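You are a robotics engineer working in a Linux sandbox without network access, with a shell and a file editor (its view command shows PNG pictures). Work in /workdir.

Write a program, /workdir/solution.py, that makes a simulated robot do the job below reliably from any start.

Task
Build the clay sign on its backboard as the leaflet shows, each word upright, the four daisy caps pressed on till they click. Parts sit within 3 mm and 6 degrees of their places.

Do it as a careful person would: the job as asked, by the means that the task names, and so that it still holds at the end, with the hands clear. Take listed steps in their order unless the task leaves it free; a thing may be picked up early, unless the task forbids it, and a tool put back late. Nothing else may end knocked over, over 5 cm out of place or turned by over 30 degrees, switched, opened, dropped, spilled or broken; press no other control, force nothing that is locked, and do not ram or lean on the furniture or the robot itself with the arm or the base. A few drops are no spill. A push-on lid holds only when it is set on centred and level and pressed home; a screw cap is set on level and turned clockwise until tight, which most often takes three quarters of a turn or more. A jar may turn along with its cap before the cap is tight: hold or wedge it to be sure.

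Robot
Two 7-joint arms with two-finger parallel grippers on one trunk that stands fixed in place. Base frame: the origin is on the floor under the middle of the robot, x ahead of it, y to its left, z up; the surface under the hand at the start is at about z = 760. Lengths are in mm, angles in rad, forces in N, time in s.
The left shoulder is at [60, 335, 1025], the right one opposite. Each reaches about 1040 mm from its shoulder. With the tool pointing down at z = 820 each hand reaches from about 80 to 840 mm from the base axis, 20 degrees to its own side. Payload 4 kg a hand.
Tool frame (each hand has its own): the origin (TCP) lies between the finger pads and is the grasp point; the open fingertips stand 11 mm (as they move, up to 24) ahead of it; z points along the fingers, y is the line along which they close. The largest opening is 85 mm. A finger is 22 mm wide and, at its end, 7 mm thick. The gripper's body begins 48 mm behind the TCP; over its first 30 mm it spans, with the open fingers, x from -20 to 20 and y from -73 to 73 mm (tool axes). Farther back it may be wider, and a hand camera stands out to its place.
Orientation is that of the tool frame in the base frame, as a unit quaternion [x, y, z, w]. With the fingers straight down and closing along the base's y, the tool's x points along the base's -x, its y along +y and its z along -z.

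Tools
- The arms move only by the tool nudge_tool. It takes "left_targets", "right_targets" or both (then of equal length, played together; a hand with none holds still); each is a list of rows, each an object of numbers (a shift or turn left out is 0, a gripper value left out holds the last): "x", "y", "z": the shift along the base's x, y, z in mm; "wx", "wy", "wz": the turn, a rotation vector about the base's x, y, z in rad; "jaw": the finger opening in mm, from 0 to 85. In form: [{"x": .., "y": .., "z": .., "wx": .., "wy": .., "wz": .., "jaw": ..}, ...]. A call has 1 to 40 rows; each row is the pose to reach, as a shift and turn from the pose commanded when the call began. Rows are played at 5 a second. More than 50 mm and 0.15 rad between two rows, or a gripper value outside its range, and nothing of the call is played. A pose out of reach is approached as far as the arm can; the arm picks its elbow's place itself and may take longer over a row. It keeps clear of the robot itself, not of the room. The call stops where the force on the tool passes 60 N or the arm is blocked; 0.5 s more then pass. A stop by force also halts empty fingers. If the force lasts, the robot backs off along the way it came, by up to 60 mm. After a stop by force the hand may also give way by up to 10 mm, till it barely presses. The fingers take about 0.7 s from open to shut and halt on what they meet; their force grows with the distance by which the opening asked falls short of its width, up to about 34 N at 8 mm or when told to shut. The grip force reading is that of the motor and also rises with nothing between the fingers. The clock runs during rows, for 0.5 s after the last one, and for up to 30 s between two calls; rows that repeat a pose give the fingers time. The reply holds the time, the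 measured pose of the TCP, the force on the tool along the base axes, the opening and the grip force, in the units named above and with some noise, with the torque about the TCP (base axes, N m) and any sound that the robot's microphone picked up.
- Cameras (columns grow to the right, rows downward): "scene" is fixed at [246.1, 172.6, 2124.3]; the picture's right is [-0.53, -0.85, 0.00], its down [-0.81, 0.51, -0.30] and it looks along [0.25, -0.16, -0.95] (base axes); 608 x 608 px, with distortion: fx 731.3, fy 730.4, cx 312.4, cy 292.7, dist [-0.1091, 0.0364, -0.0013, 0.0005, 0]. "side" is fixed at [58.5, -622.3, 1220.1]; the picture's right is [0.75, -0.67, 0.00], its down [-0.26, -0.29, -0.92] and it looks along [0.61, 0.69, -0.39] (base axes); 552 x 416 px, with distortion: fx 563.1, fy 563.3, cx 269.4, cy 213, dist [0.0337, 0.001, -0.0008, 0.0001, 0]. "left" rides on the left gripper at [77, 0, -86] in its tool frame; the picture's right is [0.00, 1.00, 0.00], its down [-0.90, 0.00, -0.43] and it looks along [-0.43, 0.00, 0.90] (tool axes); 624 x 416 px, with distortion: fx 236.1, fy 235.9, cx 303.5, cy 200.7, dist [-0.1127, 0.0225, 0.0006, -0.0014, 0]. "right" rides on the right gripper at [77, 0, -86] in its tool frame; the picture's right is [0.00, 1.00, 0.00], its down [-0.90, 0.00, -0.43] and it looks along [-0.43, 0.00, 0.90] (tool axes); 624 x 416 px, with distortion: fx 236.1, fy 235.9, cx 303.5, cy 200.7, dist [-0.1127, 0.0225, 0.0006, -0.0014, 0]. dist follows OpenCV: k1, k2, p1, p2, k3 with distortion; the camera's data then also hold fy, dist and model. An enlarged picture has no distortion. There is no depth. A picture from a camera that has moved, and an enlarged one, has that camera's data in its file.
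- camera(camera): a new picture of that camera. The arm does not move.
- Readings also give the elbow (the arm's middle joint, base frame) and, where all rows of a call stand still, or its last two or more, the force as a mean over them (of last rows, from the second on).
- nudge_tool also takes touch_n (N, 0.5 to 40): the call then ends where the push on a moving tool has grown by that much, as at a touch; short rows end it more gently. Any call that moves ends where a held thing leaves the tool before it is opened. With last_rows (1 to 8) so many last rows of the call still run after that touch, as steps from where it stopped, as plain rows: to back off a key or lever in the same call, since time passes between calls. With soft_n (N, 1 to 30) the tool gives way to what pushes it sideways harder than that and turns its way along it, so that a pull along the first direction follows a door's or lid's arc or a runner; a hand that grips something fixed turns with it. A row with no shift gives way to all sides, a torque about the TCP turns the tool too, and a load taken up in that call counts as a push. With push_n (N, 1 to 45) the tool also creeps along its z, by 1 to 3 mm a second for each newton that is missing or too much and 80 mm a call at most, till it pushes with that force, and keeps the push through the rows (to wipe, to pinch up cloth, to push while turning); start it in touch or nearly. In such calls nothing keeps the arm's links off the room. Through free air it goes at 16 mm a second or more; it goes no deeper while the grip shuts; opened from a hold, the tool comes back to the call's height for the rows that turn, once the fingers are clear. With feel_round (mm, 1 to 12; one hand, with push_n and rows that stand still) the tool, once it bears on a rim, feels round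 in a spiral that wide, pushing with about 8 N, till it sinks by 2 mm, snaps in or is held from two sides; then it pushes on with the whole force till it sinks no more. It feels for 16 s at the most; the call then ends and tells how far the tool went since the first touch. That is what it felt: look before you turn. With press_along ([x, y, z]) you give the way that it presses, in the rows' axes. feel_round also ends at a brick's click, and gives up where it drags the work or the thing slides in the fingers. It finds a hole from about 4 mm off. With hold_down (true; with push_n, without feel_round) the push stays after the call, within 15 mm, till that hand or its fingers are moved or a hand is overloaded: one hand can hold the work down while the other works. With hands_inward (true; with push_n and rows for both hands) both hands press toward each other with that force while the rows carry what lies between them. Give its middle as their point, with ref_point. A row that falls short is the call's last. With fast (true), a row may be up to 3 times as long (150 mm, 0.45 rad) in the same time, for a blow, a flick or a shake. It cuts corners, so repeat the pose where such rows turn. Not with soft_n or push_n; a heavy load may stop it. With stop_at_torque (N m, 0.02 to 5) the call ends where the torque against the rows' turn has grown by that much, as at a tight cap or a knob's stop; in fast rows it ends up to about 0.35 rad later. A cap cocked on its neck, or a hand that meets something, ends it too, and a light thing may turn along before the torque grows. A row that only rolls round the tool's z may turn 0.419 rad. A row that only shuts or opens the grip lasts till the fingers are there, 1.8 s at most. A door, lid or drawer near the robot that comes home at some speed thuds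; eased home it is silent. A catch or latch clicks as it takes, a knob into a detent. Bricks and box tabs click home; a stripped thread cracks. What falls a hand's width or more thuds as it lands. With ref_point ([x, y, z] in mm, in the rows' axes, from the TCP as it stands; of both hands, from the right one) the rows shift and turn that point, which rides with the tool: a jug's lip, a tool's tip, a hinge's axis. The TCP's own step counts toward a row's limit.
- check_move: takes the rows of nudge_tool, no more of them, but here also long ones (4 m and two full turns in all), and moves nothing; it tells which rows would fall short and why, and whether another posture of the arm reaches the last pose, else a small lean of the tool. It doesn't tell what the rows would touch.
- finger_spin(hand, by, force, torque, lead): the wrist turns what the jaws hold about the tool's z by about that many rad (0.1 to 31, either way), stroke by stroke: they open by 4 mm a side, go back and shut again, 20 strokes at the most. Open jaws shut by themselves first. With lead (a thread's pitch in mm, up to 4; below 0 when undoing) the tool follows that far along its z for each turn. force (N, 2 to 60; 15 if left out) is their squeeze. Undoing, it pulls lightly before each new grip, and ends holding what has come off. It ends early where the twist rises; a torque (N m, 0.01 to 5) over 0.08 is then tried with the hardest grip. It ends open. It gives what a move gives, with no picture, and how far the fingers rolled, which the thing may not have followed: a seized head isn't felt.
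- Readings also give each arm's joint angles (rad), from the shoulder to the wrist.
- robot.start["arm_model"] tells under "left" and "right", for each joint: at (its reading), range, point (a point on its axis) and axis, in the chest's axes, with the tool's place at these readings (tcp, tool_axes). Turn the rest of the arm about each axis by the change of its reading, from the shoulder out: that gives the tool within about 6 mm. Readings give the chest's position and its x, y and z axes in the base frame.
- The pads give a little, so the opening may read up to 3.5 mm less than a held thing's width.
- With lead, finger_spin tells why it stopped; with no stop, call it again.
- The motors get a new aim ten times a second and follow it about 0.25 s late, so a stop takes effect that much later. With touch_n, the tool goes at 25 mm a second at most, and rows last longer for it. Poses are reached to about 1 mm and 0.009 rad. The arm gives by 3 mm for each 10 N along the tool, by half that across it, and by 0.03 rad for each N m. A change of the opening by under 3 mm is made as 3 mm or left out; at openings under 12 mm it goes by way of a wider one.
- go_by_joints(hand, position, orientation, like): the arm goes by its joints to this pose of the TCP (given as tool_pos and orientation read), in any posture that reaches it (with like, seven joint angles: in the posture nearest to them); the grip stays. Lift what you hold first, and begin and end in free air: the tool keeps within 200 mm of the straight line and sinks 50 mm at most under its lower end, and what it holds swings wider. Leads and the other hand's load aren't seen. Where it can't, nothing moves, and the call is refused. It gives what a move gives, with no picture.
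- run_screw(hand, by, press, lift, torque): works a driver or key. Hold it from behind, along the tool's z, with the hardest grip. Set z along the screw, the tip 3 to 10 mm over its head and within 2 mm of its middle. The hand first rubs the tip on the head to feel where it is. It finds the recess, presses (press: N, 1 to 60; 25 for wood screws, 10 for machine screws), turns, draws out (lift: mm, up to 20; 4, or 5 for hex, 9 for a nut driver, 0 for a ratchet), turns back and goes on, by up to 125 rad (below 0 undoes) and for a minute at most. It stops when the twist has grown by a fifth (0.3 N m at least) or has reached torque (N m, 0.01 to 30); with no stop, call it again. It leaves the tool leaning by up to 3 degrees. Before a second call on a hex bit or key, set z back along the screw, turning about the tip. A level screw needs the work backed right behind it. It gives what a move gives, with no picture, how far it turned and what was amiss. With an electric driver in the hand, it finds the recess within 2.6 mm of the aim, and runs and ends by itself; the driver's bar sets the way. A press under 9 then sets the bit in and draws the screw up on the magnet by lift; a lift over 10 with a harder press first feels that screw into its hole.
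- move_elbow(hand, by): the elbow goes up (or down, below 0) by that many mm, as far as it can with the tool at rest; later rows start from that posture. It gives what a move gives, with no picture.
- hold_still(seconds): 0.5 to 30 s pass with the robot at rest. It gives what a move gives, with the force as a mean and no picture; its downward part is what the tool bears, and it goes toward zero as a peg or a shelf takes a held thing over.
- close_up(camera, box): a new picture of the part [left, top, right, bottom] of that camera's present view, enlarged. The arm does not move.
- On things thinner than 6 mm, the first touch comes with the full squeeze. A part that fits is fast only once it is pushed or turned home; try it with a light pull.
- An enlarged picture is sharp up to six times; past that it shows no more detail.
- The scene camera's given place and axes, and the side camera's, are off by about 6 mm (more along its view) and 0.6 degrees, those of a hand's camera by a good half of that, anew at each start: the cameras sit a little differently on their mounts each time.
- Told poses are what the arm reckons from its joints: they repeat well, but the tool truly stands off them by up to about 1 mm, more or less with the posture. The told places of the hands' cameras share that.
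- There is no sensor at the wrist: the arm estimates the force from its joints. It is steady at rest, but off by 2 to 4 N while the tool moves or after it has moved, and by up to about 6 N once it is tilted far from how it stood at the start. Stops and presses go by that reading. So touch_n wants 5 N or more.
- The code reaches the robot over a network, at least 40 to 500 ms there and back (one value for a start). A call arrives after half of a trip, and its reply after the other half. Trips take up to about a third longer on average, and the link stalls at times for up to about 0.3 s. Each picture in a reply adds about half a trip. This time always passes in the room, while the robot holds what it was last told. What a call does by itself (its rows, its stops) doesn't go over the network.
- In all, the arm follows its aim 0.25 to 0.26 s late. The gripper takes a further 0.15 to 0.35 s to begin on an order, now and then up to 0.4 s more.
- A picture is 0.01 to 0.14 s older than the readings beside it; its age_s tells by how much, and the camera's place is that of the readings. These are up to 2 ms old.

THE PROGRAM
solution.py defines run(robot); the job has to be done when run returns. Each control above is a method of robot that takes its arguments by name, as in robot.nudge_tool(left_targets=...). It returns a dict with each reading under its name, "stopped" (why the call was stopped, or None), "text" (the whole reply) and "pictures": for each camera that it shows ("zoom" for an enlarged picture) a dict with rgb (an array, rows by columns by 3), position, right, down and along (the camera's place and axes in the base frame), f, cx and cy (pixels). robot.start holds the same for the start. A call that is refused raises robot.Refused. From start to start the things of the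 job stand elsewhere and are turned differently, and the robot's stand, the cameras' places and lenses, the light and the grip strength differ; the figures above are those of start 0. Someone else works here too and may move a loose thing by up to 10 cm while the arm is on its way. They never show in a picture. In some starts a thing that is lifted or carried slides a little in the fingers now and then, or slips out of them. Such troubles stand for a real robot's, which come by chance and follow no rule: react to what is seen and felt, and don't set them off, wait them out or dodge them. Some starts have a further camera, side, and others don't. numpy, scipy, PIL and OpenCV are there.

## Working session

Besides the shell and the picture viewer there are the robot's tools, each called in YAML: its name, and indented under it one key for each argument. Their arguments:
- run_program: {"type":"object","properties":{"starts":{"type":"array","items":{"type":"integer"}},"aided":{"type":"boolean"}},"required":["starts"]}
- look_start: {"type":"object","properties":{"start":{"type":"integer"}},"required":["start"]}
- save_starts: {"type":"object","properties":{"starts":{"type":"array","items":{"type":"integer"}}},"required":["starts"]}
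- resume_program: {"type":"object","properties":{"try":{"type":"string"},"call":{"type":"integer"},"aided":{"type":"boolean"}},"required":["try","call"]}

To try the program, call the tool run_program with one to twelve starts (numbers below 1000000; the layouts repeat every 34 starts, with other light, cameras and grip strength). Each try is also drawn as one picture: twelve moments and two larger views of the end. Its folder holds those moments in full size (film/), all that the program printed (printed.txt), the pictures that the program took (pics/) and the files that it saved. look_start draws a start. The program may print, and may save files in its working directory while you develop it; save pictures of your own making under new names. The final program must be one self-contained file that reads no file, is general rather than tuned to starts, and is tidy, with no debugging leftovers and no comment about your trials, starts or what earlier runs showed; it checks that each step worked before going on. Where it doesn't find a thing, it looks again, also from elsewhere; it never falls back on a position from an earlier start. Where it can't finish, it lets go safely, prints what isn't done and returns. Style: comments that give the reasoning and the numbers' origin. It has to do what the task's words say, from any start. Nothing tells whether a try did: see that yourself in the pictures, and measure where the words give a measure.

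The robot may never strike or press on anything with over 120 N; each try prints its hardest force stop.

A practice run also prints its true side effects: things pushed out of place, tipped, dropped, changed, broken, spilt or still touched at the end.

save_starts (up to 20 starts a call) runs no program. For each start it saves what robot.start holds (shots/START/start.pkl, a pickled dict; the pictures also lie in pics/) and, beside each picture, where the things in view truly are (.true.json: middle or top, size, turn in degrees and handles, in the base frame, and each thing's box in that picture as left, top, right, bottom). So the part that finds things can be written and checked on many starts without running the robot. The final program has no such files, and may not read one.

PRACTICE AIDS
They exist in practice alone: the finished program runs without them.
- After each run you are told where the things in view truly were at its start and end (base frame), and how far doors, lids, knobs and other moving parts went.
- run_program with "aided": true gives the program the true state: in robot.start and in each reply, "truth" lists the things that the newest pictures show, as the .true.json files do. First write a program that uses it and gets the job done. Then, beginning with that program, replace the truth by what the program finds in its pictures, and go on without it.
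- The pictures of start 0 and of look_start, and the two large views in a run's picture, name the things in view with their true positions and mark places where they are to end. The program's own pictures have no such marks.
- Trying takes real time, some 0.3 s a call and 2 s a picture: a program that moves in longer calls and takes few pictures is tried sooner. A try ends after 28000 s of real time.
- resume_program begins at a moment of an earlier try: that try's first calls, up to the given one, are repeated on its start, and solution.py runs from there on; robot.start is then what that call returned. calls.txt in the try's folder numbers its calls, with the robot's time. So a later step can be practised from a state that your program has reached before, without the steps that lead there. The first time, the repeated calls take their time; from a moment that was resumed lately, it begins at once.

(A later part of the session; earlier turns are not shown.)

```bash
cd /workdir; cat dev/p7_arm.py dev/p4_vision.py
```

```text
# ---------------------------------------------------------------------------------------------
# The arms
# ---------------------------------------------------------------------------------------------

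class Unfinished(Exception):
    """The job cannot be carried on; the text says why."""


class Setback(Exception):
    """A step failed in a way that a fresh look and another try may mend."""


ROW_SHIFT, ROW_TURN, MOST_ROWS = 45.0, 0.14, 40  # just under nudge_tool's limits
TOUCH = 6.0  # N; the least that stands clear of the force estimate's drift


class Arm:
    """One arm with its gripper and camera.  Both arms share the robot's latest readings."""

    def __init__(self, robot, name, readings):
        self.robot, self.name, self.readings = robot, name, readings
        self.side = 1 if name == 'left' else -1
        model = robot.start['arm_model'][name]
        shoulder, elbow, wrist = np.array(model['point'])[[1, 3, 5]]
        self.shoulder = (np.array(readings['chest position'])
                         + shoulder @ np.array(readings['chest axes']))
        self.upper_arm = np.linalg.norm(elbow - shoulder)
        self.forearm = np.linalg.norm(wrist - elbow)
        self.hand_length = np.linalg.norm(model['tcp'] - wrist)
        # The last centimetres of stretch leave the elbow too straight to steer well.
        self.reach = self.upper_arm + self.forearm - 14
        self.aim = self.tool  # rows count from the commanded pose, so that is tracked here
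        self.first_view = View(robot.start['pictures'][name], self.tool, self.gap)
        self.mount = inverse(self.tool) @ self.first_view.told
        self.correction = np.eye(4)
        self.cover = None  # the work board's cover as this camera last showed it
        self.heard = ''  # the sounds picked up during this arm's calls
        self.shunned = []  # poses that failed; others are preferred from then on

    @property
    def tool(self):
        rotation = Rotation.from_quat(self.readings[self.name + '_orientation']).as_matrix()
        return pose(self.readings[self.name + '_tool_pos'], rotation)

    @property
    def gap(self):
        return self.readings[self.name + '_finger_gap']

    @property
    def force(self):
        return np.array(self.readings[self.name + '_contact_force'])

    # -- what the joints allow

    def posture(self, tool):
        """Stretch of the arm, bend of the wrist and its roll, with the elbow straight up.

        The roll counts from where the camera faces the elbow, which is the last joint's stop.
        """
        span = tool[:3, 3] - self.hand_length * tool[:3, 2] - self.shoulder
        stretch = np.linalg.norm(span)
        along = span / stretch
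        foot = (self.upper_arm ** 2 - self.forearm ** 2 + stretch ** 2) / (2 * stretch)
        rise = np.sqrt(max(self.upper_arm ** 2 - foot ** 2, 0))
        forearm = unit((stretch - foot) * along - rise * unit(Z - along * along[2]))
        x, y, z = forearm @ tool[:3, :3]
        # The elbow leans outward, which carries the stop some 30 degrees past zero.
        roll = (self.side * np.arctan2(-y, -x) + 30 * DEG) % (2 * np.pi) - 30 * DEG
        return stretch, np.arccos(np.clip(z, -1, 1)), roll

    def strain(self, tool):
        """0 for an easy pose, about 1 near a joint's limit, infinite past it."""
        stretch, bend, roll = self.posture(tool)
        if not (290 < stretch < self.reach and 0.35 < bend < 1.92 and -5 * DEG < roll < 300 * DEG):
            return np.inf
        failures = sum(np.linalg.norm(tool[:2, 3] - failed[:2, 3]) < 20
                       and np.abs(tool[:3, :3] - failed[:3, :3]).max() < 0.2
                       for failed in self.shunned)
        return (max(0, (stretch - self.reach) / 50 + 1) ** 2 + max(0, (bend - 1.7) / 0.22) ** 2
                + max(0, 1 - roll / (30 * DEG)) ** 2 + max(0, roll / (60 * DEG) - 4) ** 2
                + 3 * failures)

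    def heading(self, tool):
        """The tool's turn about the vertical, counted so that it never passes the wrist's stop,
        and its lean as a level rotation vector."""
        lean = turn_onto(-Z, tool[:3, 2])
        upright = lean.T @ tool[:3, :3] @ FINGERS_DOWN
        span = tool[:3, 3] - self.hand_length * tool[:3, 2] - self.shoulder
        near = np.arctan2(span[1], span[0]) + self.side * self.posture(tool)[2]
        return near + wrap(np.arctan2(upright[1, 0], upright[0, 0]) - near), turn_of(lean)

    # -- moving

    def note(self, reply):
        self.readings.update((key, value) for key, value in reply.items() if key != 'pictures')
        self.heard += ' %s' % reply.get('heard', '')
        return reply

    def play(self, poses, jaw=None, **options):
        """Plays poses as rows.  Returns the last reply; a stop ends the list."""
        while poses:
            rows = []
            for goal in poses[:MOST_ROWS]:
                twist = twist_between(self.aim, goal)
                # A rotation vector turns over at half a turn, so a call stays short of that.
                if rows and np.linalg.norm(twist[3:]) > 2.8:
                    break
                rows.append(dict(zip(('x', 'y', 'z', 'wx', 'wy', 'wz'), map(float, twist))))
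                if jaw is not None:
                    rows[-1]['jaw'] = float(np.clip(jaw, 0, WIDEST))
            reply = self.note(self.robot.nudge_tool(**{self.name + '_targets': rows}, **options))
            self.aim, poses = poses[len(rows) - 1], poses[len(rows):]
            # After a stop, a push or a row out of reach, the commanded pose is where the tool is.
            miss = twist_between(self.aim, self.tool)
            if reply['stopped'] or 'push_n' in options or np.linalg.norm(miss[:3]) > 3:
                self.aim = shifted(self.aim, miss[:3])
            if np.linalg.norm(miss[3:]) > 0.02:
                self.aim = self.tool
            if reply['stopped']:
                break
        return reply

    def move(self, *waypoints, step=ROW_SHIFT, rest=0, **options):
        """Goes straight through the waypoints in rows of at most step, then rests some rows."""
        poses, here = [], self.aim
        for goal in waypoints:
            twist = twist_between(here, goal)
            count = max(1, int(np.ceil(max(np.linalg.norm(twist[:3]) / step,
                                           np.linalg.norm(twist[3:]) / ROW_TURN))))
            poses += [twisted(here, twist * k / count) for k in range(1, count + 1)]
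            here = goal
        return self.play(poses + [here] * rest, **options)

    def lower(self, goal, slowly=10.0):
        """Goes down to a pose by touch, the last stretch slowly.  Returns the height left."""
        near = shifted(goal, slowly * Z)
        if self.aim[2, 3] < near[2, 3] + 2 or not self.move(near, step=5, touch_n=TOUCH)['stopped']:
            self.move(goal, step=1.5, rest=1, touch_n=TOUCH)
        NOTE('lower', self.name, 'left', self.tool[2, 3] - goal[2, 3], self.readings['stopped'], self.force)
        return self.tool[2, 3] - goal[2, 3]

    def rise(self, height):
        self.move(shifted(self.aim, height * Z), step=12)

    def go_upright(self, goal):
        """Goes by the joints to a pose, with the elbow up and the wrist on its usual branch."""
        span = goal[:3, 3] - self.shoulder
        like = [-self.side * np.arctan2(span[1], span[0]), 0.4, 0, 1.5, 0, 1.2,
                np.pi - self.posture(goal)[2]]
        try:
            self.note(self.robot.go_by_joints(
                hand=self.name, position=goal[:3, 3].tolist(), like=list(map(float, like)),
                orientation=Rotation.from_matrix(goal[:3, :3]).as_quat().tolist()))
        except self.robot.Refused:
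            return False
        arrived = np.linalg.norm(self.tool[:3, 3] - goal[:3, 3]) < 3
        self.aim = goal if arrived else self.tool
        return arrived

    def grip(self, jaw):
        """Sets the opening and waits for the fingers, which start late and take up to 0.7 s."""
        return self.play([self.aim] * 4, jaw=jaw)

    # -- looking

    def look_round(self):
        picture = self.robot.camera(camera=self.name)['pictures'][self.name]
        return View(picture, self.tool, self.gap, self.correction)

    def look(self, points):
        """An enlarged picture that takes in the points, as far as the camera's view does."""
        whole = self.first_view
        camera = self.tool @ self.mount @ self.correction
        local = apply(inverse(camera), points)
        # Far outside the picture the lens model folds back, so such points are drawn in first.
        local[:, :2] = np.clip(local[:, :2] / np.maximum(local[:, 2:], 1), -1.4, 1.4)
        local[:, 2] = 1
        pixels = whole.project(apply(whole.camera, local))
        low, high = np.maximum(pixels.min(0), 0), np.minimum(pixels.max(0), whole.size)
        half = np.maximum((high - low) / 2, whole.size / 12)  # sharp up to six times
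        middle = np.clip((low + high) / 2, half, whole.size - half)
        box = [int(round(v)) for v in (*(middle - half), *(middle + half))]
        picture = self.robot.close_up(camera=self.name, box=box)['pictures']['zoom']
        return View(picture, self.tool, self.gap, self.correction)


def tool_pose(position, yaw, lean=(0, 0, 0)):
    """The tool pointing down, turned by yaw from camera-toward-the-robot, then leant."""
    return pose(position, turn(lean) @ turn(Z * yaw) @ FINGERS_DOWN)


# ---------------------------------------------------------------------------------------------
# Pictures, and fitting a thing's edges to them
# ---------------------------------------------------------------------------------------------

class View:
    """A picture with its camera's place.  tool and gap tell where the own fingers are in it."""

    def __init__(self, picture, tool, gap, correction=np.eye(4)):
        self.told = pose(picture['position'], Rotation.from_matrix(
            np.c_[picture['right'], picture['down'], picture['along']]).as_matrix())
        self.camera = self.told @ correction
        self.focal = np.array([picture['f'], picture.get('fy', picture['f'])])
        self.centre = np.array([picture['cx'], picture['cy']])
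        self.distortion = picture.get('dist')
        self.rgb = cv2.GaussianBlur(np.asarray(picture['rgb'], np.float32), (0, 0), 0.6)
        self.size = np.array(self.rgb.shape[1::-1])
        self.tool = tool
        self.cover = None  # the channels of the work board's cover in this picture
        self.gripper = [solid.moved(tool) for solid in finger_solids(gap) + [LINKS]]
        red, green, blue = np.moveaxis(self.rgb, 2, 0)
        # The added constants keep the grain of dark areas from looking like colour.
        self.channels = np.dstack([np.log((red + green + blue) / 3 + 15),
                                   (red - green) / (red + green + 25),
                                   (green - blue) / (green + blue + 25),
                                   (blue - red) / (blue + red + 25)])

    @property
    def eye(self):
        return self.camera[:3, 3]

    def project(self, points):
        local = (points - self.eye) @ self.camera[:3, :3]
        flat = local[..., :2] / np.maximum(local[..., 2:], 1e-3)
        if self.distortion is not None:
            square = dot(flat, flat)[..., None]
            flat = flat * (1 + self.distortion[0] * square + self.distortion[1] * square ** 2)
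        return flat * self.focal + self.centre

    def ray(self, pixel):
        """The line of sight through a pixel of an undistorted picture."""
        return unit(self.camera[:3, :3] @ np.r_[(pixel - self.centre) / self.focal, 1])

    def shows(self, points, hidden_by=(), margin=0.7):
        pixels = self.project(points)
        shown = ((pixels > 2) & (pixels < self.size - 3)).all(-1)
        for solid in itertools.chain(self.gripper, hidden_by):
            shown &= ~solid.hides(self.eye, points, margin)
        return shown

    def sample(self, image, points):
        """The image's values where a 2-D array of points appears."""
        pixels = np.clip(self.project(points), -1e4, 1e4).astype(np.float32)
        return cv2.remap(image, pixels, None, cv2.INTER_LINEAR, borderMode=cv2.BORDER_REPLICATE)


FULL_CONTRAST = 0.12  # a step in a cue that counts as a sure edge; grain stays under a third


def match_edges(model, place, view, reach, hidden_by):
    """Looks across each visible edge sample, up to reach, for the step that its cue describes.

    Returns the samples, the directions searched, the offsets found, how sure each is (0 to 1),
    and the size of a pixel at each sample.
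    """
    rows = model.seen((view.eye - place[:3, 3]) @ place[:3, :3])
    points = apply(place, rows[:, :3])
    shown = view.shows(points, hidden_by)
    rows, points = rows[shown], points[shown]
    if not len(rows):
        return points, points, np.zeros(0), np.zeros(0), np.zeros(0)
    sight = points - view.eye
    across = unit(cross(sight, rows[:, 3:6] @ place[:3, :3].T))
    across *= np.sign(dot(across, rows[:, 6:9] @ place[:3, :3].T))[:, None]
    pixel = (sight @ view.camera[:3, 2]) / view.focal[0]
    step = max(reach / 10, 0.8 * float(np.median(pixel)))
    count = int(np.ceil(reach / step)) + 2
    offsets = np.arange(-count, count + 1) * step
    profile = view.sample(view.channels, points[:, None] + across[:, None] * offsets[:, None])
    change = (profile[:, 2:] - profile[:, :-2]) * rows[:, None, 9:13]
    rise = np.where(rows[:, 13:], np.sqrt(dot(change, change)), change.sum(-1))
    middle = rise[:, 1:-1]
    peaks = np.where((middle >= rise[:, :-2]) & (middle >= rise[:, 2:]), np.maximum(middle, 0), 0)
    # A near step wins over a far one unless that is much stronger.
    best = (np.sqrt(peaks) * np.exp(-0.5 * (offsets[2:-2] / reach) ** 2)).argmax(1)
    sure = np.clip(peaks[np.arange(len(rows)), best] / FULL_CONTRAST, 0, 1)
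    # Ratios and logarithms pull a blurred step toward its dark side, so it is pinned down
    # as the centre of the change in the plain colours.
    near = offsets[2:-2][best, None] + np.arange(-3, 4) * step
    colours = view.sample(view.rgb, points[:, None] + across[:, None] * near[..., None])
    slope = dot(np.diff(colours, axis=1), unit(colours[:, 4:5] - colours[:, 2:3]))
    weight = np.maximum(slope, 1e-3) ** 2
    found = dot(weight, near[:, 1:] - step / 2) / weight.sum(1)
    return points, across, found, sure, pixel


def edge_equations(match, reach, centre):
    """Weighted equations for a twist about centre that lays the samples on the steps found."""
    points, across, offsets, sure, pixel = match
    # Neighbouring samples share their errors, so each counts as no better than 0.25 mm.
    weight = sure / np.hypot(0.25, pixel) / np.sqrt(1 + (offsets / (0.4 * reach)) ** 2)
    return np.c_[across, cross(points - centre, across)] * weight[:, None], offsets * weight


# Spreads (mm, rad) within which a fit may move a pose: three shifts, then three turns.
FREE = np.array([20, 20, 20, 0.7, 0.7, 0.7])
ON_ITS_LEVEL = np.array([20, 20, 0.01, 1e-4, 1e-4, 0.7])
FIXED = np.full(6, 1e-4)
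# Search ranges (mm) of a fit's successive rounds.
COARSE, FINE = (4, 3, 2, 1.5, 1, 0.7), (1.5, 1, 0.7, 0.6)


def fit(model, place, views, reaches=COARSE, spread=FREE, hidden_by=(), expected=None,
        axes=np.eye(3)):
    """Refines a pose by its edges.  Returns it with the share of edges that the views confirm.

    The pose is held to the expected one, or else the given one, by spreads along the axes.
    """
    expected = place if expected is None else expected
    both = np.kron(np.eye(2), axes)
    stiffness = both @ np.diag(np.asarray(spread) ** -2.0) @ both.T
    agreement = np.zeros(1)
    for reach in reaches:
        matches = [match_edges(model, place, view, reach, hidden_by) for view in views]
        match = [np.concatenate(column) for column in zip(*matches)]
        if len(match[0]) < 12:
            return place, 0.0
        left, right = edge_equations(match, reach, place[:3, 3])
        twist = np.linalg.solve(left.T @ left + stiffness,
                                left.T @ right + stiffness @ twist_between(place, expected))
        place = twisted(place, twist)
        points, across, offsets, sure, pixel = match
        agreement = sure * np.exp(-0.5 * (offsets / np.hypot(0.4, pixel)) ** 2)
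    return place, float(agreement.mean())


def best_fit(model, guesses, *how, **options):
    """The best of the fits that begin at each of the guesses."""
    return max((fit(model, guess, *how, **options) for guess in guesses), key=lambda pair: pair[1])


def calibrate(views, board, hidden_by=()):
    """Finds how the camera truly sits on the hand, from views of the backboard.

    The board's height, known by touch, and its level fix what turns about the vertical leave
    open.  Each view gets a small correction of its own for the arm's error in that posture.
    Returns the camera's correction and the board's pose.
    """
    spread = np.r_[[20, 20, 0.1, 5e-4, 5e-4, 0.5], [4] * 3, [0.01] * 3,
                   np.tile([0.3] * 3 + [7e-4] * 3, len(views))]
    state = np.zeros(len(spread))
    for reach in (7, 6, 5, 4, 3, 2, 1.5, 1, 0.7, 0.7):
        place, correction = twisted(board, state[:6]), twisted(pose(), state[6:12])
        normal, target = np.diag(spread ** -2.0), -state / spread ** 2
        for index, view in enumerate(views):
            own = slice(12 + 6 * index, 18 + 6 * index)
            view.camera = twisted(view.told @ correction, state[own])
            match = match_edges(BACKBOARD, place, view, reach, hidden_by)
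            on_board, right = edge_equations(match, reach, place[:3, 3])
            on_camera = -edge_equations(match, reach, view.eye)[0]
            left = np.zeros((len(right), len(state)))
            left[:, :6], left[:, own] = on_board, on_camera
            left[:, 6:12] = on_camera @ np.kron(np.eye(2), view.told[:3, :3])
            normal += left.T @ left
            target += left.T @ right
        state += np.linalg.solve(normal, target)
    return twisted(pose(), state[6:12]), twisted(board, state[:6])
```

```bash
cd /workdir; cat dev/p8_bench.py
```

```text
# ---------------------------------------------------------------------------------------------
# The bench: what stands where, and how the hands get about and look at it
# ---------------------------------------------------------------------------------------------

class Seat:
    """The place of one part on the backboard, and the height of what that part goes onto."""

    def __init__(self, name, model, x, y, entry, base=0.0, yaw=0.0):
        self.name, self.model, self.entry = name, model, entry - base
        self.local = pose((x, y, base + model.half[2]), turn(Z * yaw))
        self.filled = False


def leaflet_steps():
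    """The leaflet's steps in order; the seats within a step may be filled in any order."""
    board, rows = BACKBOARD, ((-1, 'lower'), (1, 'upper'))
    return ([[Seat(row + ' long strip', LONG_STRIP, 0, y * board.ROW, board.TALL_PIN)
              for y, row in rows],
             [Seat('short strip %d' % number, SHORT_STRIP, x, 0, board.SHORT_PIN, yaw=np.pi / 2)
              for number, x in enumerate(board.columns, 1)]]
            + [[Seat(tile.name, tile, x * board.PITCH, 0, Strip.THICKNESS)]
               for x, tile in zip((-1, 0, 1), TILES)]
            + [[Seat('%s %s cap' % (row, end), CAP, x, y * board.ROW, board.TALL_PIN,
                     base=Strip.THICKNESS)
                for y, row in rows for x, end in zip(board.columns[[0, 3]], ('left', 'right'))]])


# Where a part is to lie in the tool frame for its three pictures: two from the sides, 48 degrees
# apart, and one from nearer.  The later sets keep the hand farther from the leaflet.
INSPECTIONS = ([(60, 75, 85), (60, -75, 85), (-5, 0, 60)],
               [(10, 60, 85), (10, -60, 85), (45, 0, 85)],
               [(-10, 45, 90), (-10, -45, 90), (-40, 0, 70)])
SURE = 0.55  # the least share of confirmed edges for a measured pose to be trusted


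class Bench:
    """The robot at its table, with what it knows of the things there."""

    def __init__(self, robot):
        readings = {key: value for key, value in robot.start.items() if key != 'pictures'}
        self.arms = [Arm(robot, name, readings) for name in ('left', 'right')]
        self.first_views = [arm.first_view for arm in self.arms]
        self.mat = self.board = self.leaflet = None
        self.steps = leaflet_steps()
        self.seats = sum(self.steps, [])
        self.parts = []  # the loose ones
        self.mirages = []  # sightings that a close look did not bear out

    def other(self, arm):
        return self.arms[arm is self.arms[0]]

    @property
    def table_z(self):
        return self.mat[2, 3] - 2 * MAT.half[2]

    @property
    def cruise_z(self):
        """Whatever travels stays above this: a cap standing loose on a tall pin, and a margin."""
        return self.board[2, 3] + BACKBOARD.TALL_PIN + CAP.BODY + CAP.RELIEF + 5

    # -- what is in the way

    def fitted(self, but=None, kind=object):
        return [seat.model.solid.moved(self.board @ seat.local) for seat in self.seats
                if seat.filled and seat is not but and isinstance(seat.model, kind)]

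    def lookalikes(self, kind=object):
        """What might be mistaken for a loose part of a kind."""
        return ([LEAFLET.solid.moved(self.leaflet)] + self.fitted(kind=kind)
                + [hanger.moved(self.board) for hanger in BACKBOARD.hangers])

    def grounds(self):
        return [Solid.between((0, -2000, self.table_z - 100), (2000, 2000, self.table_z)),
                MAT.solid.moved(self.mat)]

    def sign(self):
        return [solid.moved(self.board) for solid in BACKBOARD.solids] + self.fitted()

    def obstacles(self, but):
        """What stands on table and work board, but for one loose part."""
        # The leaflet is counted 2 mm nearer than it was seen: that is how far off it may be.
        return ([LEAFLET.solid.moved(self.leaflet @ pose(-2 * Y))] + self.sign()
                + [part.solid for part in self.parts if part is not but])

    def on_sign(self, part):
        return (np.abs(apply(inverse(self.board), part.position)) < BACKBOARD.half + 10)[:2].all()

    # -- getting about

    def from_leaflet(self, points):
        """How far the points stay in front of the leaflet."""
        return LEAFLET.solid.moved(self.leaflet).distance(points).min()

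    def travel(self, arm, goal, load=None, jaw=None, rest=1):
        """Goes to a pose, or above it at cruising height, keeping off the leaflet and in reach.

        load: points of a held part in the tool frame.
        """
        points = gripper_points(round(max(arm.gap, jaw or 0)))
        if load is not None:
            points = np.vstack([points, load])
        start = arm.aim
        (yaw_from, lean_from), (yaw_to, lean_to) = arm.heading(start), arm.heading(goal)
        run = goal[:3, 3] - start[:3, 3]
        swing = abs(yaw_to - yaw_from) + np.linalg.norm(lean_to - lean_from)
        count = int(np.ceil(max(np.linalg.norm(run) / 42, swing / 0.13, 1)))
        away = self.leaflet[:3, :3] @ -Y
        room = min([12] + [self.from_leaflet(apply(end, points)) for end in (start, goal)])
        path = []
        for share in np.arange(count + 1) / count:
            tool = tool_pose(start[:3, 3] + run * share, yaw_from + (yaw_to - yaw_from) * share,
                             lean_from + (lean_to - lean_from) * share)
            tool[2, 3] += max(0, self.cruise_z - apply(tool, points)[:, 2].min())
            for _ in range(40 if 0 < share < 1 else 0):
                if (self.from_leaflet(apply(tool, points)) >= room - 0.1
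                        and arm.posture(tool)[0] < arm.reach + 2):
                    break
                tool = shifted(tool, 5 * away)
            if share > 0 or tool[2, 3] > start[2, 3] + 1:
                path.append(tool)
        stopped = arm.move(*path, jaw=jaw, rest=rest)['stopped']
        if stopped:
            raise Setback('the %s hand was %s' % (arm.name, stopped))
        miss = twist_between(path[-1], arm.tool)
        if np.linalg.norm(miss[:3]) > 6 or np.linalg.norm(miss[3:]) > 0.05:
            arm.shunned.append(goal)
            raise Setback('the %s hand fell short' % arm.name)

    def waiting_pose(self, arm):
        """High up at the arm's own side, where the other arm has the whole bench to itself."""
        return tool_pose((430, 500 * arm.side, TABLE_Z + 270), 110 * DEG * arm.side)

    def park(self, arm):
        waiting = self.waiting_pose(arm)
        if np.linalg.norm(arm.aim[:3, 3] - waiting[:3, 3]) > 30:
            self.travel(arm, waiting, rest=0)

    def reach(self, arm, goal, **options):
        """Like travel, but first sends the other hand out of the way."""
        self.park(self.other(arm))
        self.travel(arm, goal, **options)

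    # -- looking

    def viewpoints(self, arm, point, offsets, rolls=None):
        """Tool poses of one orientation that have the point at each offset in the tool frame."""
        outward = unit((point - arm.shoulder) * (1, 1, 0))
        yaw_now = arm.heading(arm.aim)[0]
        yaws = np.arctan2(outward[1], outward[0]) + arm.side * DEG * np.asarray(
            range(0, 300, 15) if rolls is None else rolls)
        options = []
        for lean, yaw in itertools.product(np.arange(0, 45, 8) * DEG, yaws):
            rotation = tool_pose(point, yaw, lean * cross(outward, Z))[:3, :3]
            tools = [pose(point - rotation @ offset, rotation) for offset in offsets]
            cost = max(map(arm.strain, tools))
            if cost < np.inf:
                options.append((cost + 3 * lean + 0.3 * abs(yaw - yaw_now), tools))
        points = gripper_points(WIDEST)
        for _, tools in sorted(options, key=lambda option: option[0]):
            if min(self.from_leaflet(apply(tool, points)) for tool in tools) > 12:
                return tools
        return []

    def look(self, arm, points):
        view = arm.look(points)
        corners = apply(self.mat, [-MAT.half * (1, 1, 0), MAT.half * (1, 1, 0)])
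        grid = level_grid(corners.min(0) + 8, corners.max(0) - 8, self.mat[2, 3], 3.0)
        view.cover = cover_colour(view, grid, 60)
        if view.cover is None:
            view.cover = arm.cover
        arm.cover = view.cover
        return view

    def look_at(self, arm, point, offsets, radius, rolls=None):
        """Pictures of a round patch of the bench, one for each offset of it in the tool frame."""
        views = []
        for tool in self.viewpoints(arm, point, offsets, rolls):
            self.reach(arm, tool, jaw=WIDEST, rest=2)
            views.append(self.look(arm, point + radius * spokes(16)))
        return views

    def overview(self, arm, across=165, along=(-110, 90)):
        """Wide pictures of the work board's half on the arm's side, camera toward the robot."""
        return sum((self.look_at(arm, apply(self.mat, (-across * arm.side, y, 0)), [(10, 0, 215)],
                                 260, (0, 10, 20)) for y in along), [])

    def close_views(self, point, radius, count=3, arm=None):
        """Pictures of a patch from close by, by the given hand or else the nearer one."""
        arms = sorted(self.arms, key=lambda other: (other is not arm,
                                                    np.linalg.norm(point - other.shoulder)))
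        return next(filter(None, (self.look_at(arm, point, offsets[:count], radius)
                                  for arm in arms for offsets in INSPECTIONS)), [])

    def doubts(self, part):
        return sum(other.model is part.model and np.linalg.norm(other.position - part.position) < 15
                   for other in self.mirages)

    def list_parts(self, views, thorough=False):
        """Notes as many loose parts of each kind as are missing from the sign, the surest first.

        Large parts go first and then hide what they cover, lest a piece of one pass for a small
        one.  A thorough search looks farther round the work board, and on top of fitted parts.
        """
        self.parts, supports = [], self.grounds() + self.sign()
        missing = [seat.model for seat in self.seats if not seat.filled]
        for kind in (LONG_STRIP, TILES[0], SHORT_STRIP, CAP):
            if not any(type(model) is type(kind) for model in missing):
                continue
            hidden_by = (self.lookalikes(type(kind) if thorough else object)
                         + [part.solid for part in self.parts])
            found = []
            for view in views:
                sight = view.camera[:3, 2]
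                middle = view.eye + sight * (self.mat[2, 3] - view.eye[2]) / sight[2]
                found += sightings(view, kind, middle, 270, supports, hidden_by)
                if thorough:
                    found += sightings(view, kind, self.board[:3, 3] + 12 * Z, 150, supports,
                                       hidden_by)
            for _, part in sorted(found, key=lambda pair: (self.doubts(pair[1]), -pair[0])):
                off_mat = (np.abs(apply(inverse(self.mat), part.position)) - MAT.half)[:2].max()
                if (part.model in missing and off_mat < (260 if thorough else 130)
                        and all(other.solid.distance(part.position) > 4 for other in self.parts)):
                    missing.remove(part.model)
                    self.parts.append(part)
        NOTE('parts', thorough, *['%s%s' % (p.model.name[:3], p.position.round()) for p in self.parts])

    def survey(self, model):
        """Finds the loose parts anew, and thoroughly if one of this kind seems to be missing."""
        arms = sorted(self.arms, key=lambda arm: arm.aim[2, 3])
        views = sum(map(self.overview, arms), [])
        self.find_backboard(views)
        self.list_parts(views)
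        if (sum(part.model is model and not self.doubts(part) for part in self.parts)
                < sum(seat.model is model and not seat.filled for seat in self.seats)):
            for arm in reversed(arms):
                views += self.overview(arm, 20, (-40, 130)) + self.overview(arm, 330, (-150, 130))
            self.list_parts(views, thorough=True)

    def sight_backboard(self, views, hidden_by):
        """The backboard's pose as these views have it, or None; it lies loose and may shift."""
        board, score = fit(BACKBOARD, self.board, views, (2,) + FINE,
                           (1, 1, 0.3, 1e-3, 1e-3, 0.004), hidden_by)
        moved, moved_score = fit(BACKBOARD, self.board, views, WIDE + COARSE, ON_ITS_LEVEL,
                                 hidden_by)
        NOTE('board', score, moved_score, twist_between(self.board, board)[[0, 1, 2, 5]] * (1, 1, 1, 57), twist_between(self.board, moved)[[0, 1, 5]] * (1, 1, 57))
        if moved_score > max(score + 0.1, SURE):
            self.board = moved
            return moved
        return board if score > 0.4 else None

    def find_backboard(self, views):
        """Checks the backboard's place in wide views, and finds it again if it was moved."""
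        if self.sight_backboard(views, self.fitted()) is None:
            boards = find_boards(views)
            if boards is None:
                raise Setback('the backboard is not to be seen')
            self.board = pose((*boards[1][:2, 3], self.board[2, 3]), boards[1][:3, :3])

    def inspect(self, part):
        """Measures a roughly known part from close by."""
        model = part.model
        views = self.close_views(part.position, np.linalg.norm(model.half) + 32)
        place, score = measure(model, views, part.position, self.lookalikes(type(model)))
        NOTE('inspect', model.name, part.position, score, place is not None and (place[:3, 3], place[:3, 2]))
        if score < SURE:
            self.mirages.append(part)
            raise Setback('no %s lies where one was seen' % model.name)
        part.place, part.doubt = place, 1.0

    def shows_seated(self, seat, views):
        """Whether the views show the seat's part in its place, a little within the task's limits."""
        target = self.board @ seat.local
        board = self.sight_backboard(views, self.fitted() + [seat.model.solid.moved(target)])
        if board is None:
            return False
        target = board @ seat.local
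        place, score = fit(seat.model, target, views, COARSE, hidden_by=self.fitted(but=seat))
        miss = twist_between(target, place)
        tilt = angle_between(place[:3, 2], Z) if seat.model is CAP else np.linalg.norm(miss[3:])
        NOTE('seated', seat.name, score, miss[:3], tilt / DEG)
        return score > 0.45 and np.linalg.norm(miss[:3]) < 2.8 and tilt < 5.5 * DEG

    def check(self, seat, arm=None):
        """Looks at a seat from both sides; a doubtful answer is checked with the other hand."""
        point, radius = apply(self.board, seat.local[:3, 3]), np.linalg.norm(seat.model.half) + 40
        arm = arm or min(self.arms, key=lambda arm: np.linalg.norm(point - arm.shoulder))
        return (self.shows_seated(seat, self.close_views(point, radius, 2, arm))
                or self.shows_seated(seat, self.close_views(point, radius, 3, self.other(arm))))

    # -- setting up

    def find_boards(self):
        """Finds work board and backboard roughly, from above the table's front edge."""
        for x, y, height in ((430, 190, 350), (400, 270, 420), (520, 170, 400)):
            if self.first_views:
                views, self.first_views = self.first_views, None
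            else:
                for arm in self.arms:
                    arm.go_upright(tool_pose((x, y * arm.side, TABLE_Z + height), 0))
                views = [arm.look_round() for arm in self.arms]
            boards = find_boards(views)
            if boards:
                self.mat, self.board = boards
                # Until it has been seen, the leaflet is taken to stand right behind the mat.
                self.leaflet = self.mat @ pose((0, MAT.half[1], -2 * MAT.half[2]))
                for arm, view in zip(self.arms, views):
                    arm.cover = view.cover
                return
        raise Unfinished('the backboard was not found')

    def calibrate(self, arm):
        """Touches the backboard for its height and calibrates the hand's camera on it.

        Returns wide views of the arm's side of the bench, which take part in that.
        """
        pockets = apply(self.board, [(x * BACKBOARD.PITCH, 0, 0) for x in (-1, 1)])
        spot = min(pockets, key=lambda pocket: np.linalg.norm(pocket - arm.shoulder))
        views = self.look_at(arm, spot, [(20, 0, 90)], 130, (130,))
        views += self.look_at(arm, spot, [(20, 0, 90)], 130, (220,))
        views += self.look_at(arm, spot, [(20, -70, 110), (20, 70, 110)], 130, (40,))
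        if len(views) < 3:
            raise Unfinished('the backboard is out of the %s hand\'s reach' % arm.name)
        arm.correction, board = calibrate(views, self.board)
        spot = apply(board, apply(inverse(self.board), spot))
        above = self.viewpoints(arm, spot, [(0, 0, fingertip(0) + 12)], (40,))[0]
        self.travel(arm, above, jaw=0, rest=4)
        if not 3 < arm.lower(shifted(above, -22 * Z), 20) < 18:
            raise Setback('the backboard is not at the height where it was seen')
        board[2, 3] = apply(arm.tool, gripper_points(0))[:, 2].min()
        self.mat[2, 3] = board[2, 3] - 2 * BACKBOARD.half[2]
        wide = self.overview(arm)
        arm.correction, self.board = calibrate(views + wide, board)
        NOTE('calibrated', arm.correction[:3, 3], turn_of(arm.correction[:3, :3]) / DEG, self.board[:3, 3], np.array([fit(BACKBOARD, self.board, [view], FINE, FIXED)[1] for view in views + wide]))
        if min(fit(BACKBOARD, self.board, [view], FINE, FIXED)[1] for view in views + wide) < 0.4:
            arm.correction = np.eye(4)
            raise Setback('the pictures of the backboard do not agree')
        return wide

    def set_up(self):
        self.find_boards()
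        for arm in self.arms:
            # The arms may start with elbow or wrist turned the other way round.
            arm.go_upright(self.waiting_pose(arm))
        views = sum(map(self.calibrate, self.arms), [])
        self.mat, _ = fit(MAT, self.mat, views, WIDE + COARSE, ON_ITS_LEVEL)
        leaflet = find_leaflet(views, self.mat)
        if leaflet is not None:
            self.leaflet = leaflet
        self.list_parts(views)

    def clear_hands(self):
        """Lifts both hands off the bench and sends them to their waiting poses."""
        for arm in sorted(self.arms, key=lambda arm: arm.aim[2, 3]):
            try:
                self.park(arm)
            except Setback:
                # A move by the joints may sag by 50 mm, so it begins well above everything.
                arm.rise(max(0, TABLE_Z + 220 - arm.aim[2, 3]))
                arm.go_upright(self.waiting_pose(arm))
```

```bash
cd /workdir; cat dev/p9_plan.py dev/p6_parts.py
```

```text
# ---------------------------------------------------------------------------------------------
# Choosing how to take a part and where to put it
# ---------------------------------------------------------------------------------------------

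LEAST_ROOM = 0.8  # between gripper and anything else; all last approaches are made by touch
STEEPEST = 62 * DEG  # lean of the tool at which the wrist comes down to the parts' height
STOPOVER = 7.0  # cost of setting a part down on the way, in the units of Arm.strain
OPEN_BY = 6.0  # how far the fingers open to let go


class Hold:
    """One way for a part to lie between the pads.

    yaw turns the part about its z, pitch turns the tool about the line along which it closes,
    aside is the part's middle along the tool's x, and past how far the tips reach beyond it.
    """

    def __init__(self, model, yaw, pitch, aside, past):
        self.model, self.pitch = model, pitch
        frame = turn(Z * yaw)
        length, half_width, height = np.abs(frame) @ model.half
        self.width = round(2 * half_width)
        rotation = (frame @ turn(Y * pitch) @ FINGERS_DOWN).T
        self.place = pose((aside, 0, fingertip(self.width) - past), rotation)
        # The face that a pad presses on; on a cap it is a line.
        length = 0.5 if model is CAP else length
        u, v = np.meshgrid(spaced(2 * length, 1), spaced(2 * height, 0.5))
        face = apply(self.place, np.c_[u.ravel(), 0 * u.ravel(), v.ravel()] @ frame.T)
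        covered = (np.abs(face[:, 0]) < PAD_HALF_WIDTH) & (face[:, 2] < fingertip(self.width))
        # How deep the pads cover that face, in mm; 7 mm hold all that is asked of them.
        self.depth = covered.sum() * 0.5 / min(u.shape[1], 2 * PAD_HALF_WIDTH)
        self.deepest = np.ptp(v.ravel()[covered]) + 0.5 if covered.any() else 0.0
        self.cost = (max(0, 7 - self.depth) / 2) ** 2 + 0.1 * abs(past - 2)
        # A long strip is held a little off its middle, so that the camera sees its near end well.
        self.cost += 0.06 * abs(aside + (7 if model is LONG_STRIP else 0))


@functools.lru_cache(maxsize=None)
def holds(model):
    """The holds of a kind of part, in groups that differ only by a shift in the pads."""
    slight = [-22, -15, -7, 0, 7, 15, 22]
    steep = slight + [-60, -52, -45, -37, -30, 30, 37, 45, 52, 60]
    if model is CAP:
        turns = [(0, pitch) for pitch in steep + [180 - pitch for pitch in steep] + [-90, 90]]
    elif model is SHORT_STRIP:
        turns = [(0, pitch) for pitch in steep] + [(90, pitch) for pitch in steep + [75, -75]]
    else:
        turns = itertools.product([0] if model is LONG_STRIP else [0, 90, 180, 270], steep)
    asides = range(-21, 22, 7) if model is LONG_STRIP else range(-8, 9, 2)
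    groups = [[Hold(model, yaw * DEG, wrap(pitch * DEG), aside, past)
               for aside in asides for past in np.arange(-4, 5.1, 1.0)] for yaw, pitch in turns]
    return [sorted((hold for hold in group if hold.depth >= 3.5), key=lambda hold: hold.cost)
            for group in groups]


def lean_of(tool):
    return angle_between(tool[:3, 2], -Z)


def regrips_left(model, place):
    """How many more stopovers a part needs once it has been let go in this attitude, and how
    far it tips over as it settles; None where it is not sure which way it would settle.

    The limits lie well inside the angles at which each part would topple onto another face.
    """
    tilt = angle_between(place[:3, 2], Z)
    if model is CAP:
        rests = ((0, 31), (90, 16), (180, 16))
    elif model is SHORT_STRIP and abs(place[2, 0]) < 0.1:
        tilt, rests = min(tilt, np.pi - tilt), ((0, 31), (90, 8))
    else:
        tilt, rests = tilt if model in TILES else min(tilt, np.pi - tilt), ((0, 3),)
    for regrips, (rest, limit) in enumerate(rests):
        if abs(tilt - rest * DEG) < limit * DEG:
            return regrips, abs(tilt - rest * DEG)
    return None


class Plan:
    """The hand that takes a part, its pose and opening then, and the part's pose when let go.

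    seat is None for a stopover on the work board.
    """

    def __init__(self, part, arm, hold, tool, opening, goal, seat):
        self.part, self.arm, self.hold, self.tool, self.opening = part, arm, hold, tool, opening
        self.goal, self.seat = goal, seat


class Planner:
    """Finds the cheapest hand, hold and goal for one part, by branch and bound."""

    def __init__(self, bench, part, seats):
        self.bench, self.part, self.model, self.seats = bench, part, part.model, seats
        self.grounds, self.obstacles = bench.grounds(), bench.obstacles(but=part)
        self.outline = self.model.solid.surface(5)
        self.spots = {arm: self.stopover_spots(arm) for arm in bench.arms}

    def stopover_spots(self, arm):
        """Roomy spots on the work board that this hand, and one that reaches a seat, get to."""
        bench = self.bench
        along, across = np.meshgrid(np.arange(-270, 271, 15.0), np.arange(-120, 121, 15.0))
        spots = apply(bench.mat, np.c_[along.ravel(), across.ravel(), np.full(along.size, 5)])
        room = np.min([solid.distance(spots) for solid in self.obstacles], 0)
        room -= self.model.half[:2].min() if self.model is LONG_STRIP else self.model.half[0]

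        def stretch(hand, points):
            wrist = points + Z * (hand.hand_length + fingertip(0))
            return np.maximum(0, (np.linalg.norm(wrist - hand.shoulder, axis=-1)
                                  - hand.reach) / 80 + 1) ** 2

        seats = np.array([apply(bench.board, seat.local[:3, 3]) for seat in self.seats or bench.seats])
        onward = np.min([stretch(hand, spots) + stretch(hand, seats).min()
                         for hand in bench.arms], 0)
        # Room for a leaning hand, and a rim far enough that nothing rolls off.
        cost = (onward + stretch(arm, spots) + (np.maximum(0, 60 - room) / 25) ** 2
                + np.maximum(0, 50 - (MAT.half[:2] - np.abs(np.c_[along.ravel(),
                                                                  across.ravel()])).min(1)) / 20)
        chosen = []
        for index in np.argsort(cost):
            if room[index] > 12 and all(np.linalg.norm(spots[index] - spot) > 50
                                        for _, spot in chosen):
                chosen.append((cost[index], spots[index]))
        return [(0.3 * cost, spot) for cost, spot in chosen[:2]]

    def picks(self, arm, hold):
        """(cost, part's pose as the pads will square it), cheapest first.

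        A roll lets the tool lean across the part, which buys reach; as the pads close, the part
        tips into line over its lower edge, and its middle rises by lift.
        """
        options, to_tool = [], inverse(hold.place)
        for symmetry in self.model.symmetries:
            place = self.part.place @ symmetry
            if lean_of(place @ to_tool) > STEEPEST + 15 * DEG:
                continue
            for roll in (0, -4, 4, -8, 8, -12, 12, -16, 16):
                lift = hold.width / 2 * np.sin(abs(roll) * DEG)
                rolled = twisted(place, np.r_[0, 0, lift, (place @ to_tool)[:3, 0] * roll * DEG])
                tool = rolled @ to_tool
                if lift < 3 and lean_of(tool) < STEEPEST:
                    cost = arm.strain(tool) + lean_of(tool) ** 2 + 1.2 * lift + 0.04 * abs(roll)
                    options.append((cost, rolled, lift))
        return sorted((option for option in options if option[0] < np.inf), key=lambda o: o[0])

    def goals(self, arm, hold):
        """(cost, part's pose when it is let go, seat or None), cheapest first."""
        options, to_tool = [], inverse(hold.place)
        if abs(hold.pitch) < 23 * DEG:
            for seat, symmetry in itertools.product(self.seats, self.model.symmetries):
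                goal = self.bench.board @ seat.local @ symmetry
                if lean_of(goal @ to_tool) < 23 * DEG:
                    above = shifted(goal @ to_tool, Z * (seat.entry + 10))
                    options.append((arm.strain(above) + (hold.pitch / (15 * DEG)) ** 2, goal, seat))
        for pitch in np.arange(-60, 61, 7.5) * DEG:
            attitude = pose(rotation=turn(Y * pitch) @ FINGERS_DOWN @ hold.place[:3, :3])
            settling = regrips_left(self.model, attitude)
            if settling is None:
                continue
            regrips, tip = settling
            height = -apply(attitude, self.outline)[:, 2].min()
            for (spot_cost, spot), yaw in itertools.product(self.spots[arm], range(0, 360, 30)):
                goal = pose((*spot[:2], self.bench.mat[2, 3] + height), turn(Z * yaw * DEG)) @ attitude
                cost = (STOPOVER * (1 + regrips) + spot_cost + arm.strain(goal @ to_tool)
                        + pitch ** 2 + 4 * tip ** 2)
                if regrips == 1:
                    # The next grip leans the other way, which the wrist allows only sideways.
                    cost += 4 * (unit((spot - arm.shoulder) * (1, 1, 0)) @ turn(Z * yaw * DEG)[:, 0]) ** 2
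                options.append((cost, goal, None))
        return sorted((option for option in options if option[0] < np.inf), key=lambda o: o[0])

    def room(self, tool, gap, opened=None, enough=3.0):
        return clearance(apply(tool, gripper_points(gap, opened)), self.grounds + self.obstacles,
                         enough)

    def best_pick(self, hold, picks, limit):
        best = None
        for cost, place, lift in picks:
            if cost >= limit:
                break
            tool = place @ inverse(hold.place)
            # The higher pad has to catch the part's upper edge before that rises.
            shut = self.room(tool, hold.width) if hold.deepest - 2 * lift >= 2 else 0
            for spare, extra in ((12, 0), (7, 0.7)) if shut >= LEAST_ROOM else ():
                room = min(shut, self.room(tool, hold.width + spare))
                total = cost + extra + 0.5 * max(0, 2 - room)
                if room >= LEAST_ROOM and total < limit:
                    limit, best = total, (total, tool, hold.width + spare)
        return best

    def best_goal(self, hold, goals, limit):
        best = None
        for cost, goal, seat in goals:
            if cost >= limit:
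                break
            if seat is None and clearance(apply(goal, self.outline), self.obstacles, 8) < 8:
                continue
            tool = goal @ inverse(hold.place)
            # Where the fingertips would touch down first, the part is let go a little higher.
            for drop in (0, 1, 2) if seat else (0, 1, 2, 3, 4):
                total = cost + 0.25 * drop + 0.1 * drop ** 2
                if total < limit and self.room(shifted(tool, Z * drop), hold.width,
                                               hold.width + OPEN_BY, 1.0) >= LEAST_ROOM:
                    limit, best = total, (total, shifted(goal, Z * drop), seat)
        return best

    def plan(self):
        branches = []
        for arm, group in itertools.product(self.bench.arms, filter(None, holds(self.model))):
            picks = self.picks(arm, group[0])
            goals = self.goals(arm, group[0]) if picks else []
            if goals:
                branches += [(hold.cost + picks[0][0] + goals[0][0], arm, hold, picks, goals)
                             for hold in group]
        limit, best = 5 * STOPOVER, None
        for bound, arm, hold, picks, goals in sorted(branches, key=lambda branch: branch[0]):
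            if bound >= limit - 0.2:
                break
            pick = self.best_pick(hold, picks, limit - hold.cost - goals[0][0])
            goal = pick and self.best_goal(hold, goals, limit - hold.cost - pick[0])
            if goal:
                limit = hold.cost + pick[0] + goal[0]
                best = Plan(self.part, arm, hold, *pick[1:], *goal[1:])
                best.cost = limit  # NOTE(
        return best

# ---------------------------------------------------------------------------------------------
# Finding and measuring the loose parts
# ---------------------------------------------------------------------------------------------

# For each kind of part: its likeness, its pattern, the yaws to try, the grid's step, the least
# score, and the height over its ground at which it shows best.
SEARCHES = {LONG_STRIP: (like_terracotta, rectangle(LONG_STRIP.half, 14),
                         np.arange(0, 180, 3) * DEG, 3.0, 0.62, 7),
            SHORT_STRIP: (like_terracotta, rectangle(SHORT_STRIP.half, 14),
                          np.arange(0, 180, 10) * DEG, 2.0, 0.5, 7),
            CAP: (like_white_spot, disc(CAP.RADIUS, 10), [0.0], 1.3, 0.4, 7)}
SEARCHES.update({tile: (like_stroke, word(tile), np.arange(0, 360, 6) * DEG, 1.2, 0.42, 16)
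                 for tile in TILES})


def spot_parts(view, model, middle, radius, hidden_by):
    """Where the view shows parts of one kind round a point of their ground, as (score, pose)."""
    likeness, pattern, yaws, step, least, height = SEARCHES[model]
    reach = radius + pattern[1]
    grid = level_grid(middle - reach, middle + reach, middle[2] + height, step)
    score, yaw = match_pattern([view], likeness, pattern, grid, yaws, hidden_by)
    score *= (np.abs(grid - middle)[..., :2] < radius).all(-1)
    return peaks(grid, score, yaw, least, model.half[:2] * 2 - 2)


class Part:
    """A part and its pose; doubt is how far its true outline may lie outside that pose's."""

    def __init__(self, model, place, doubt):
        self.model, self.place, self.doubt = model, place, doubt

    @property
    def position(self):
        return self.place[:3, 3]

    @property
    def solid(self):
        solid = self.model.solid.moved(self.place)
        return Solid(solid.place, solid.half + self.doubt, solid.is_round)


def spot_kind(view, kind, middle, radius, hidden_by):
    """Like spot_parts, but gives (score, model, pose) and takes any tile for all three."""
    if kind not in TILES:
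        return [(score, kind, place)
                for score, place in spot_parts(view, kind, middle, radius, hidden_by)]
    # Words are matched only where strokes lie thick, which saves much time.
    grid = level_grid(middle - radius, middle + radius, middle[2] + kind.THICKNESS, 1.5)
    score, yaw = match_pattern([view], like_stroke, disc(22, 16), grid, [0.0], hidden_by)
    found = []
    for _, near in peaks(grid, score, yaw, 0.1, 40):
        ground = near[:3, 3] - Z * kind.THICKNESS
        words = [(score, tile, place) for tile in TILES
                 for score, place in spot_parts(view, tile, ground, 14, hidden_by)]
        found += sorted(words, key=lambda entry: entry[0])[-1:]
    return found


def sightings(view, kind, middle, radius, supports, hidden_by):
    """Parts of one kind as (merit, part), each slid along the line of sight onto its support."""
    found = []
    for score, model, place in spot_kind(view, kind, middle, radius, hidden_by):
        ray = unit(place[:3, 3] - view.eye)
        feet = place[:3, 3] - Z * SEARCHES[model][5] + np.outer(np.arange(-40, 40), ray / -ray[2])
        landed = np.min([solid.distance(feet) for solid in supports], 0) < 0.5
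        place = pose(feet[landed.argmax()] + Z * model.half[2], place[:3, :3])
        # The steeper the view, the less an error in height shifts the place.
        found.append((score - 0.3 * ray[2], Part(model, place, 5)))
    return found


def crossing(views, points):
    """Where the lines of sight to the points come closest, held lightly to the points' mean."""
    normal, target = 0.01 * np.eye(3), 0.01 * np.mean(points, 0)
    for view, point in zip(views, points):
        ray = unit(point - view.eye)
        across = np.eye(3) - np.outer(ray, ray)
        normal, target = normal + across, target + across @ point
    return np.linalg.solve(normal, target)


def attitudes(model):
    """First guesses at how a part may lie, as turns from lying flat at the yaw it shows."""
    if model is CAP:
        return [turn(axis * tilt * DEG) for tilt in (0, 35, 90, 145, 180)
                for axis in spokes(1 if tilt % 180 == 0 else 12 if tilt == 90 else 6)]
    if model is SHORT_STRIP:
        return [turn(Y * pitch * DEG) @ turn(X * roll * DEG)
                for pitch in (0, -15, 15) for roll in range(-60, 91, 30)]
    if model is LONG_STRIP:
        return [turn(Y * pitch * DEG) @ turn(X * roll * DEG)
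                for pitch in (0, -4, 4) for roll in (0, -35, 35, 90)]
    return [np.eye(3)] + [turn(axis * 14 * DEG) for axis in spokes(6)]


def daisy_evidence(place, views):
    """Above zero if the views show the daisy's yellow eye at the pose's upper end, or show the
    lower end without it; below zero the other way round."""
    evidence = 0.0
    for view, end in itertools.product(views, (-1, 1)):
        spot = apply(place, [radius * spokes(8) + end * height * Z
                             for radius in (0.5, 2) for height in (6, 8)])
        facing = end * unit(view.eye - place[:3, 3]) @ place[:3, 2]
        if facing > -0.2 and view.shows(spot).all():
            yellow = ramp(view.sample(view.channels, spot)[..., 2].max() - view.cover[2], 0.2, 0.35)
            evidence += end * (yellow - (1 - yellow) * ramp(facing, 0.1, 0.4))
    return evidence


def measure(model, views, near, hidden_by):
    """The pose of the part that the views show about a point, and its score."""
    seen = []
    for view in views:
        found = spot_parts(view, model, near - Z * model.half[2], 26, hidden_by)
        if found:
            seen.append((view, min((place for _, place in found),
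                                   key=lambda place: np.linalg.norm(place[:3, 3] - near))))
    if not seen:
        return None, 0.0
    centre = crossing([view for view, _ in seen], [place[:3, 3] for _, place in seen])
    if model in TILES:  # what was sighted is the word on its face
        centre = centre - Z * model.half[2]
    steepest = max(seen, key=lambda pair: unit(pair[0].eye - centre)[2])[1]
    tries = [fit(model, pose(centre, steepest[:3, :3] @ attitude), views, (4, 3, 2, 1.5),
                 hidden_by=hidden_by) for attitude in attitudes(model)]
    places = [place for place, _ in sorted(tries, key=lambda pair: -pair[1])[:5]]
    if model is CAP:  # its outline is much the same either way up, so the colour decides
        places = [place if daisy_evidence(place, views) > 0
                  else place @ pose(rotation=turn(X * np.pi)) for place in places]
    elif model not in TILES:  # a strip's long edges fit as well wherever its ends are put
        places += [places[0] @ pose(X * shift) for shift in range(-20, 21, 4)]
    place, score = best_fit(model, places, views, (2, 1.5) + FINE, hidden_by=hidden_by)
    if model is CAP:  # its turn about the bore is free; a level y is the handiest
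        level = unit(np.cross(Z, place[:3, 2] + 1e-6 * X))
        place[:3, :2] = np.c_[np.cross(level, place[:3, 2]), level]
    return place, score
```

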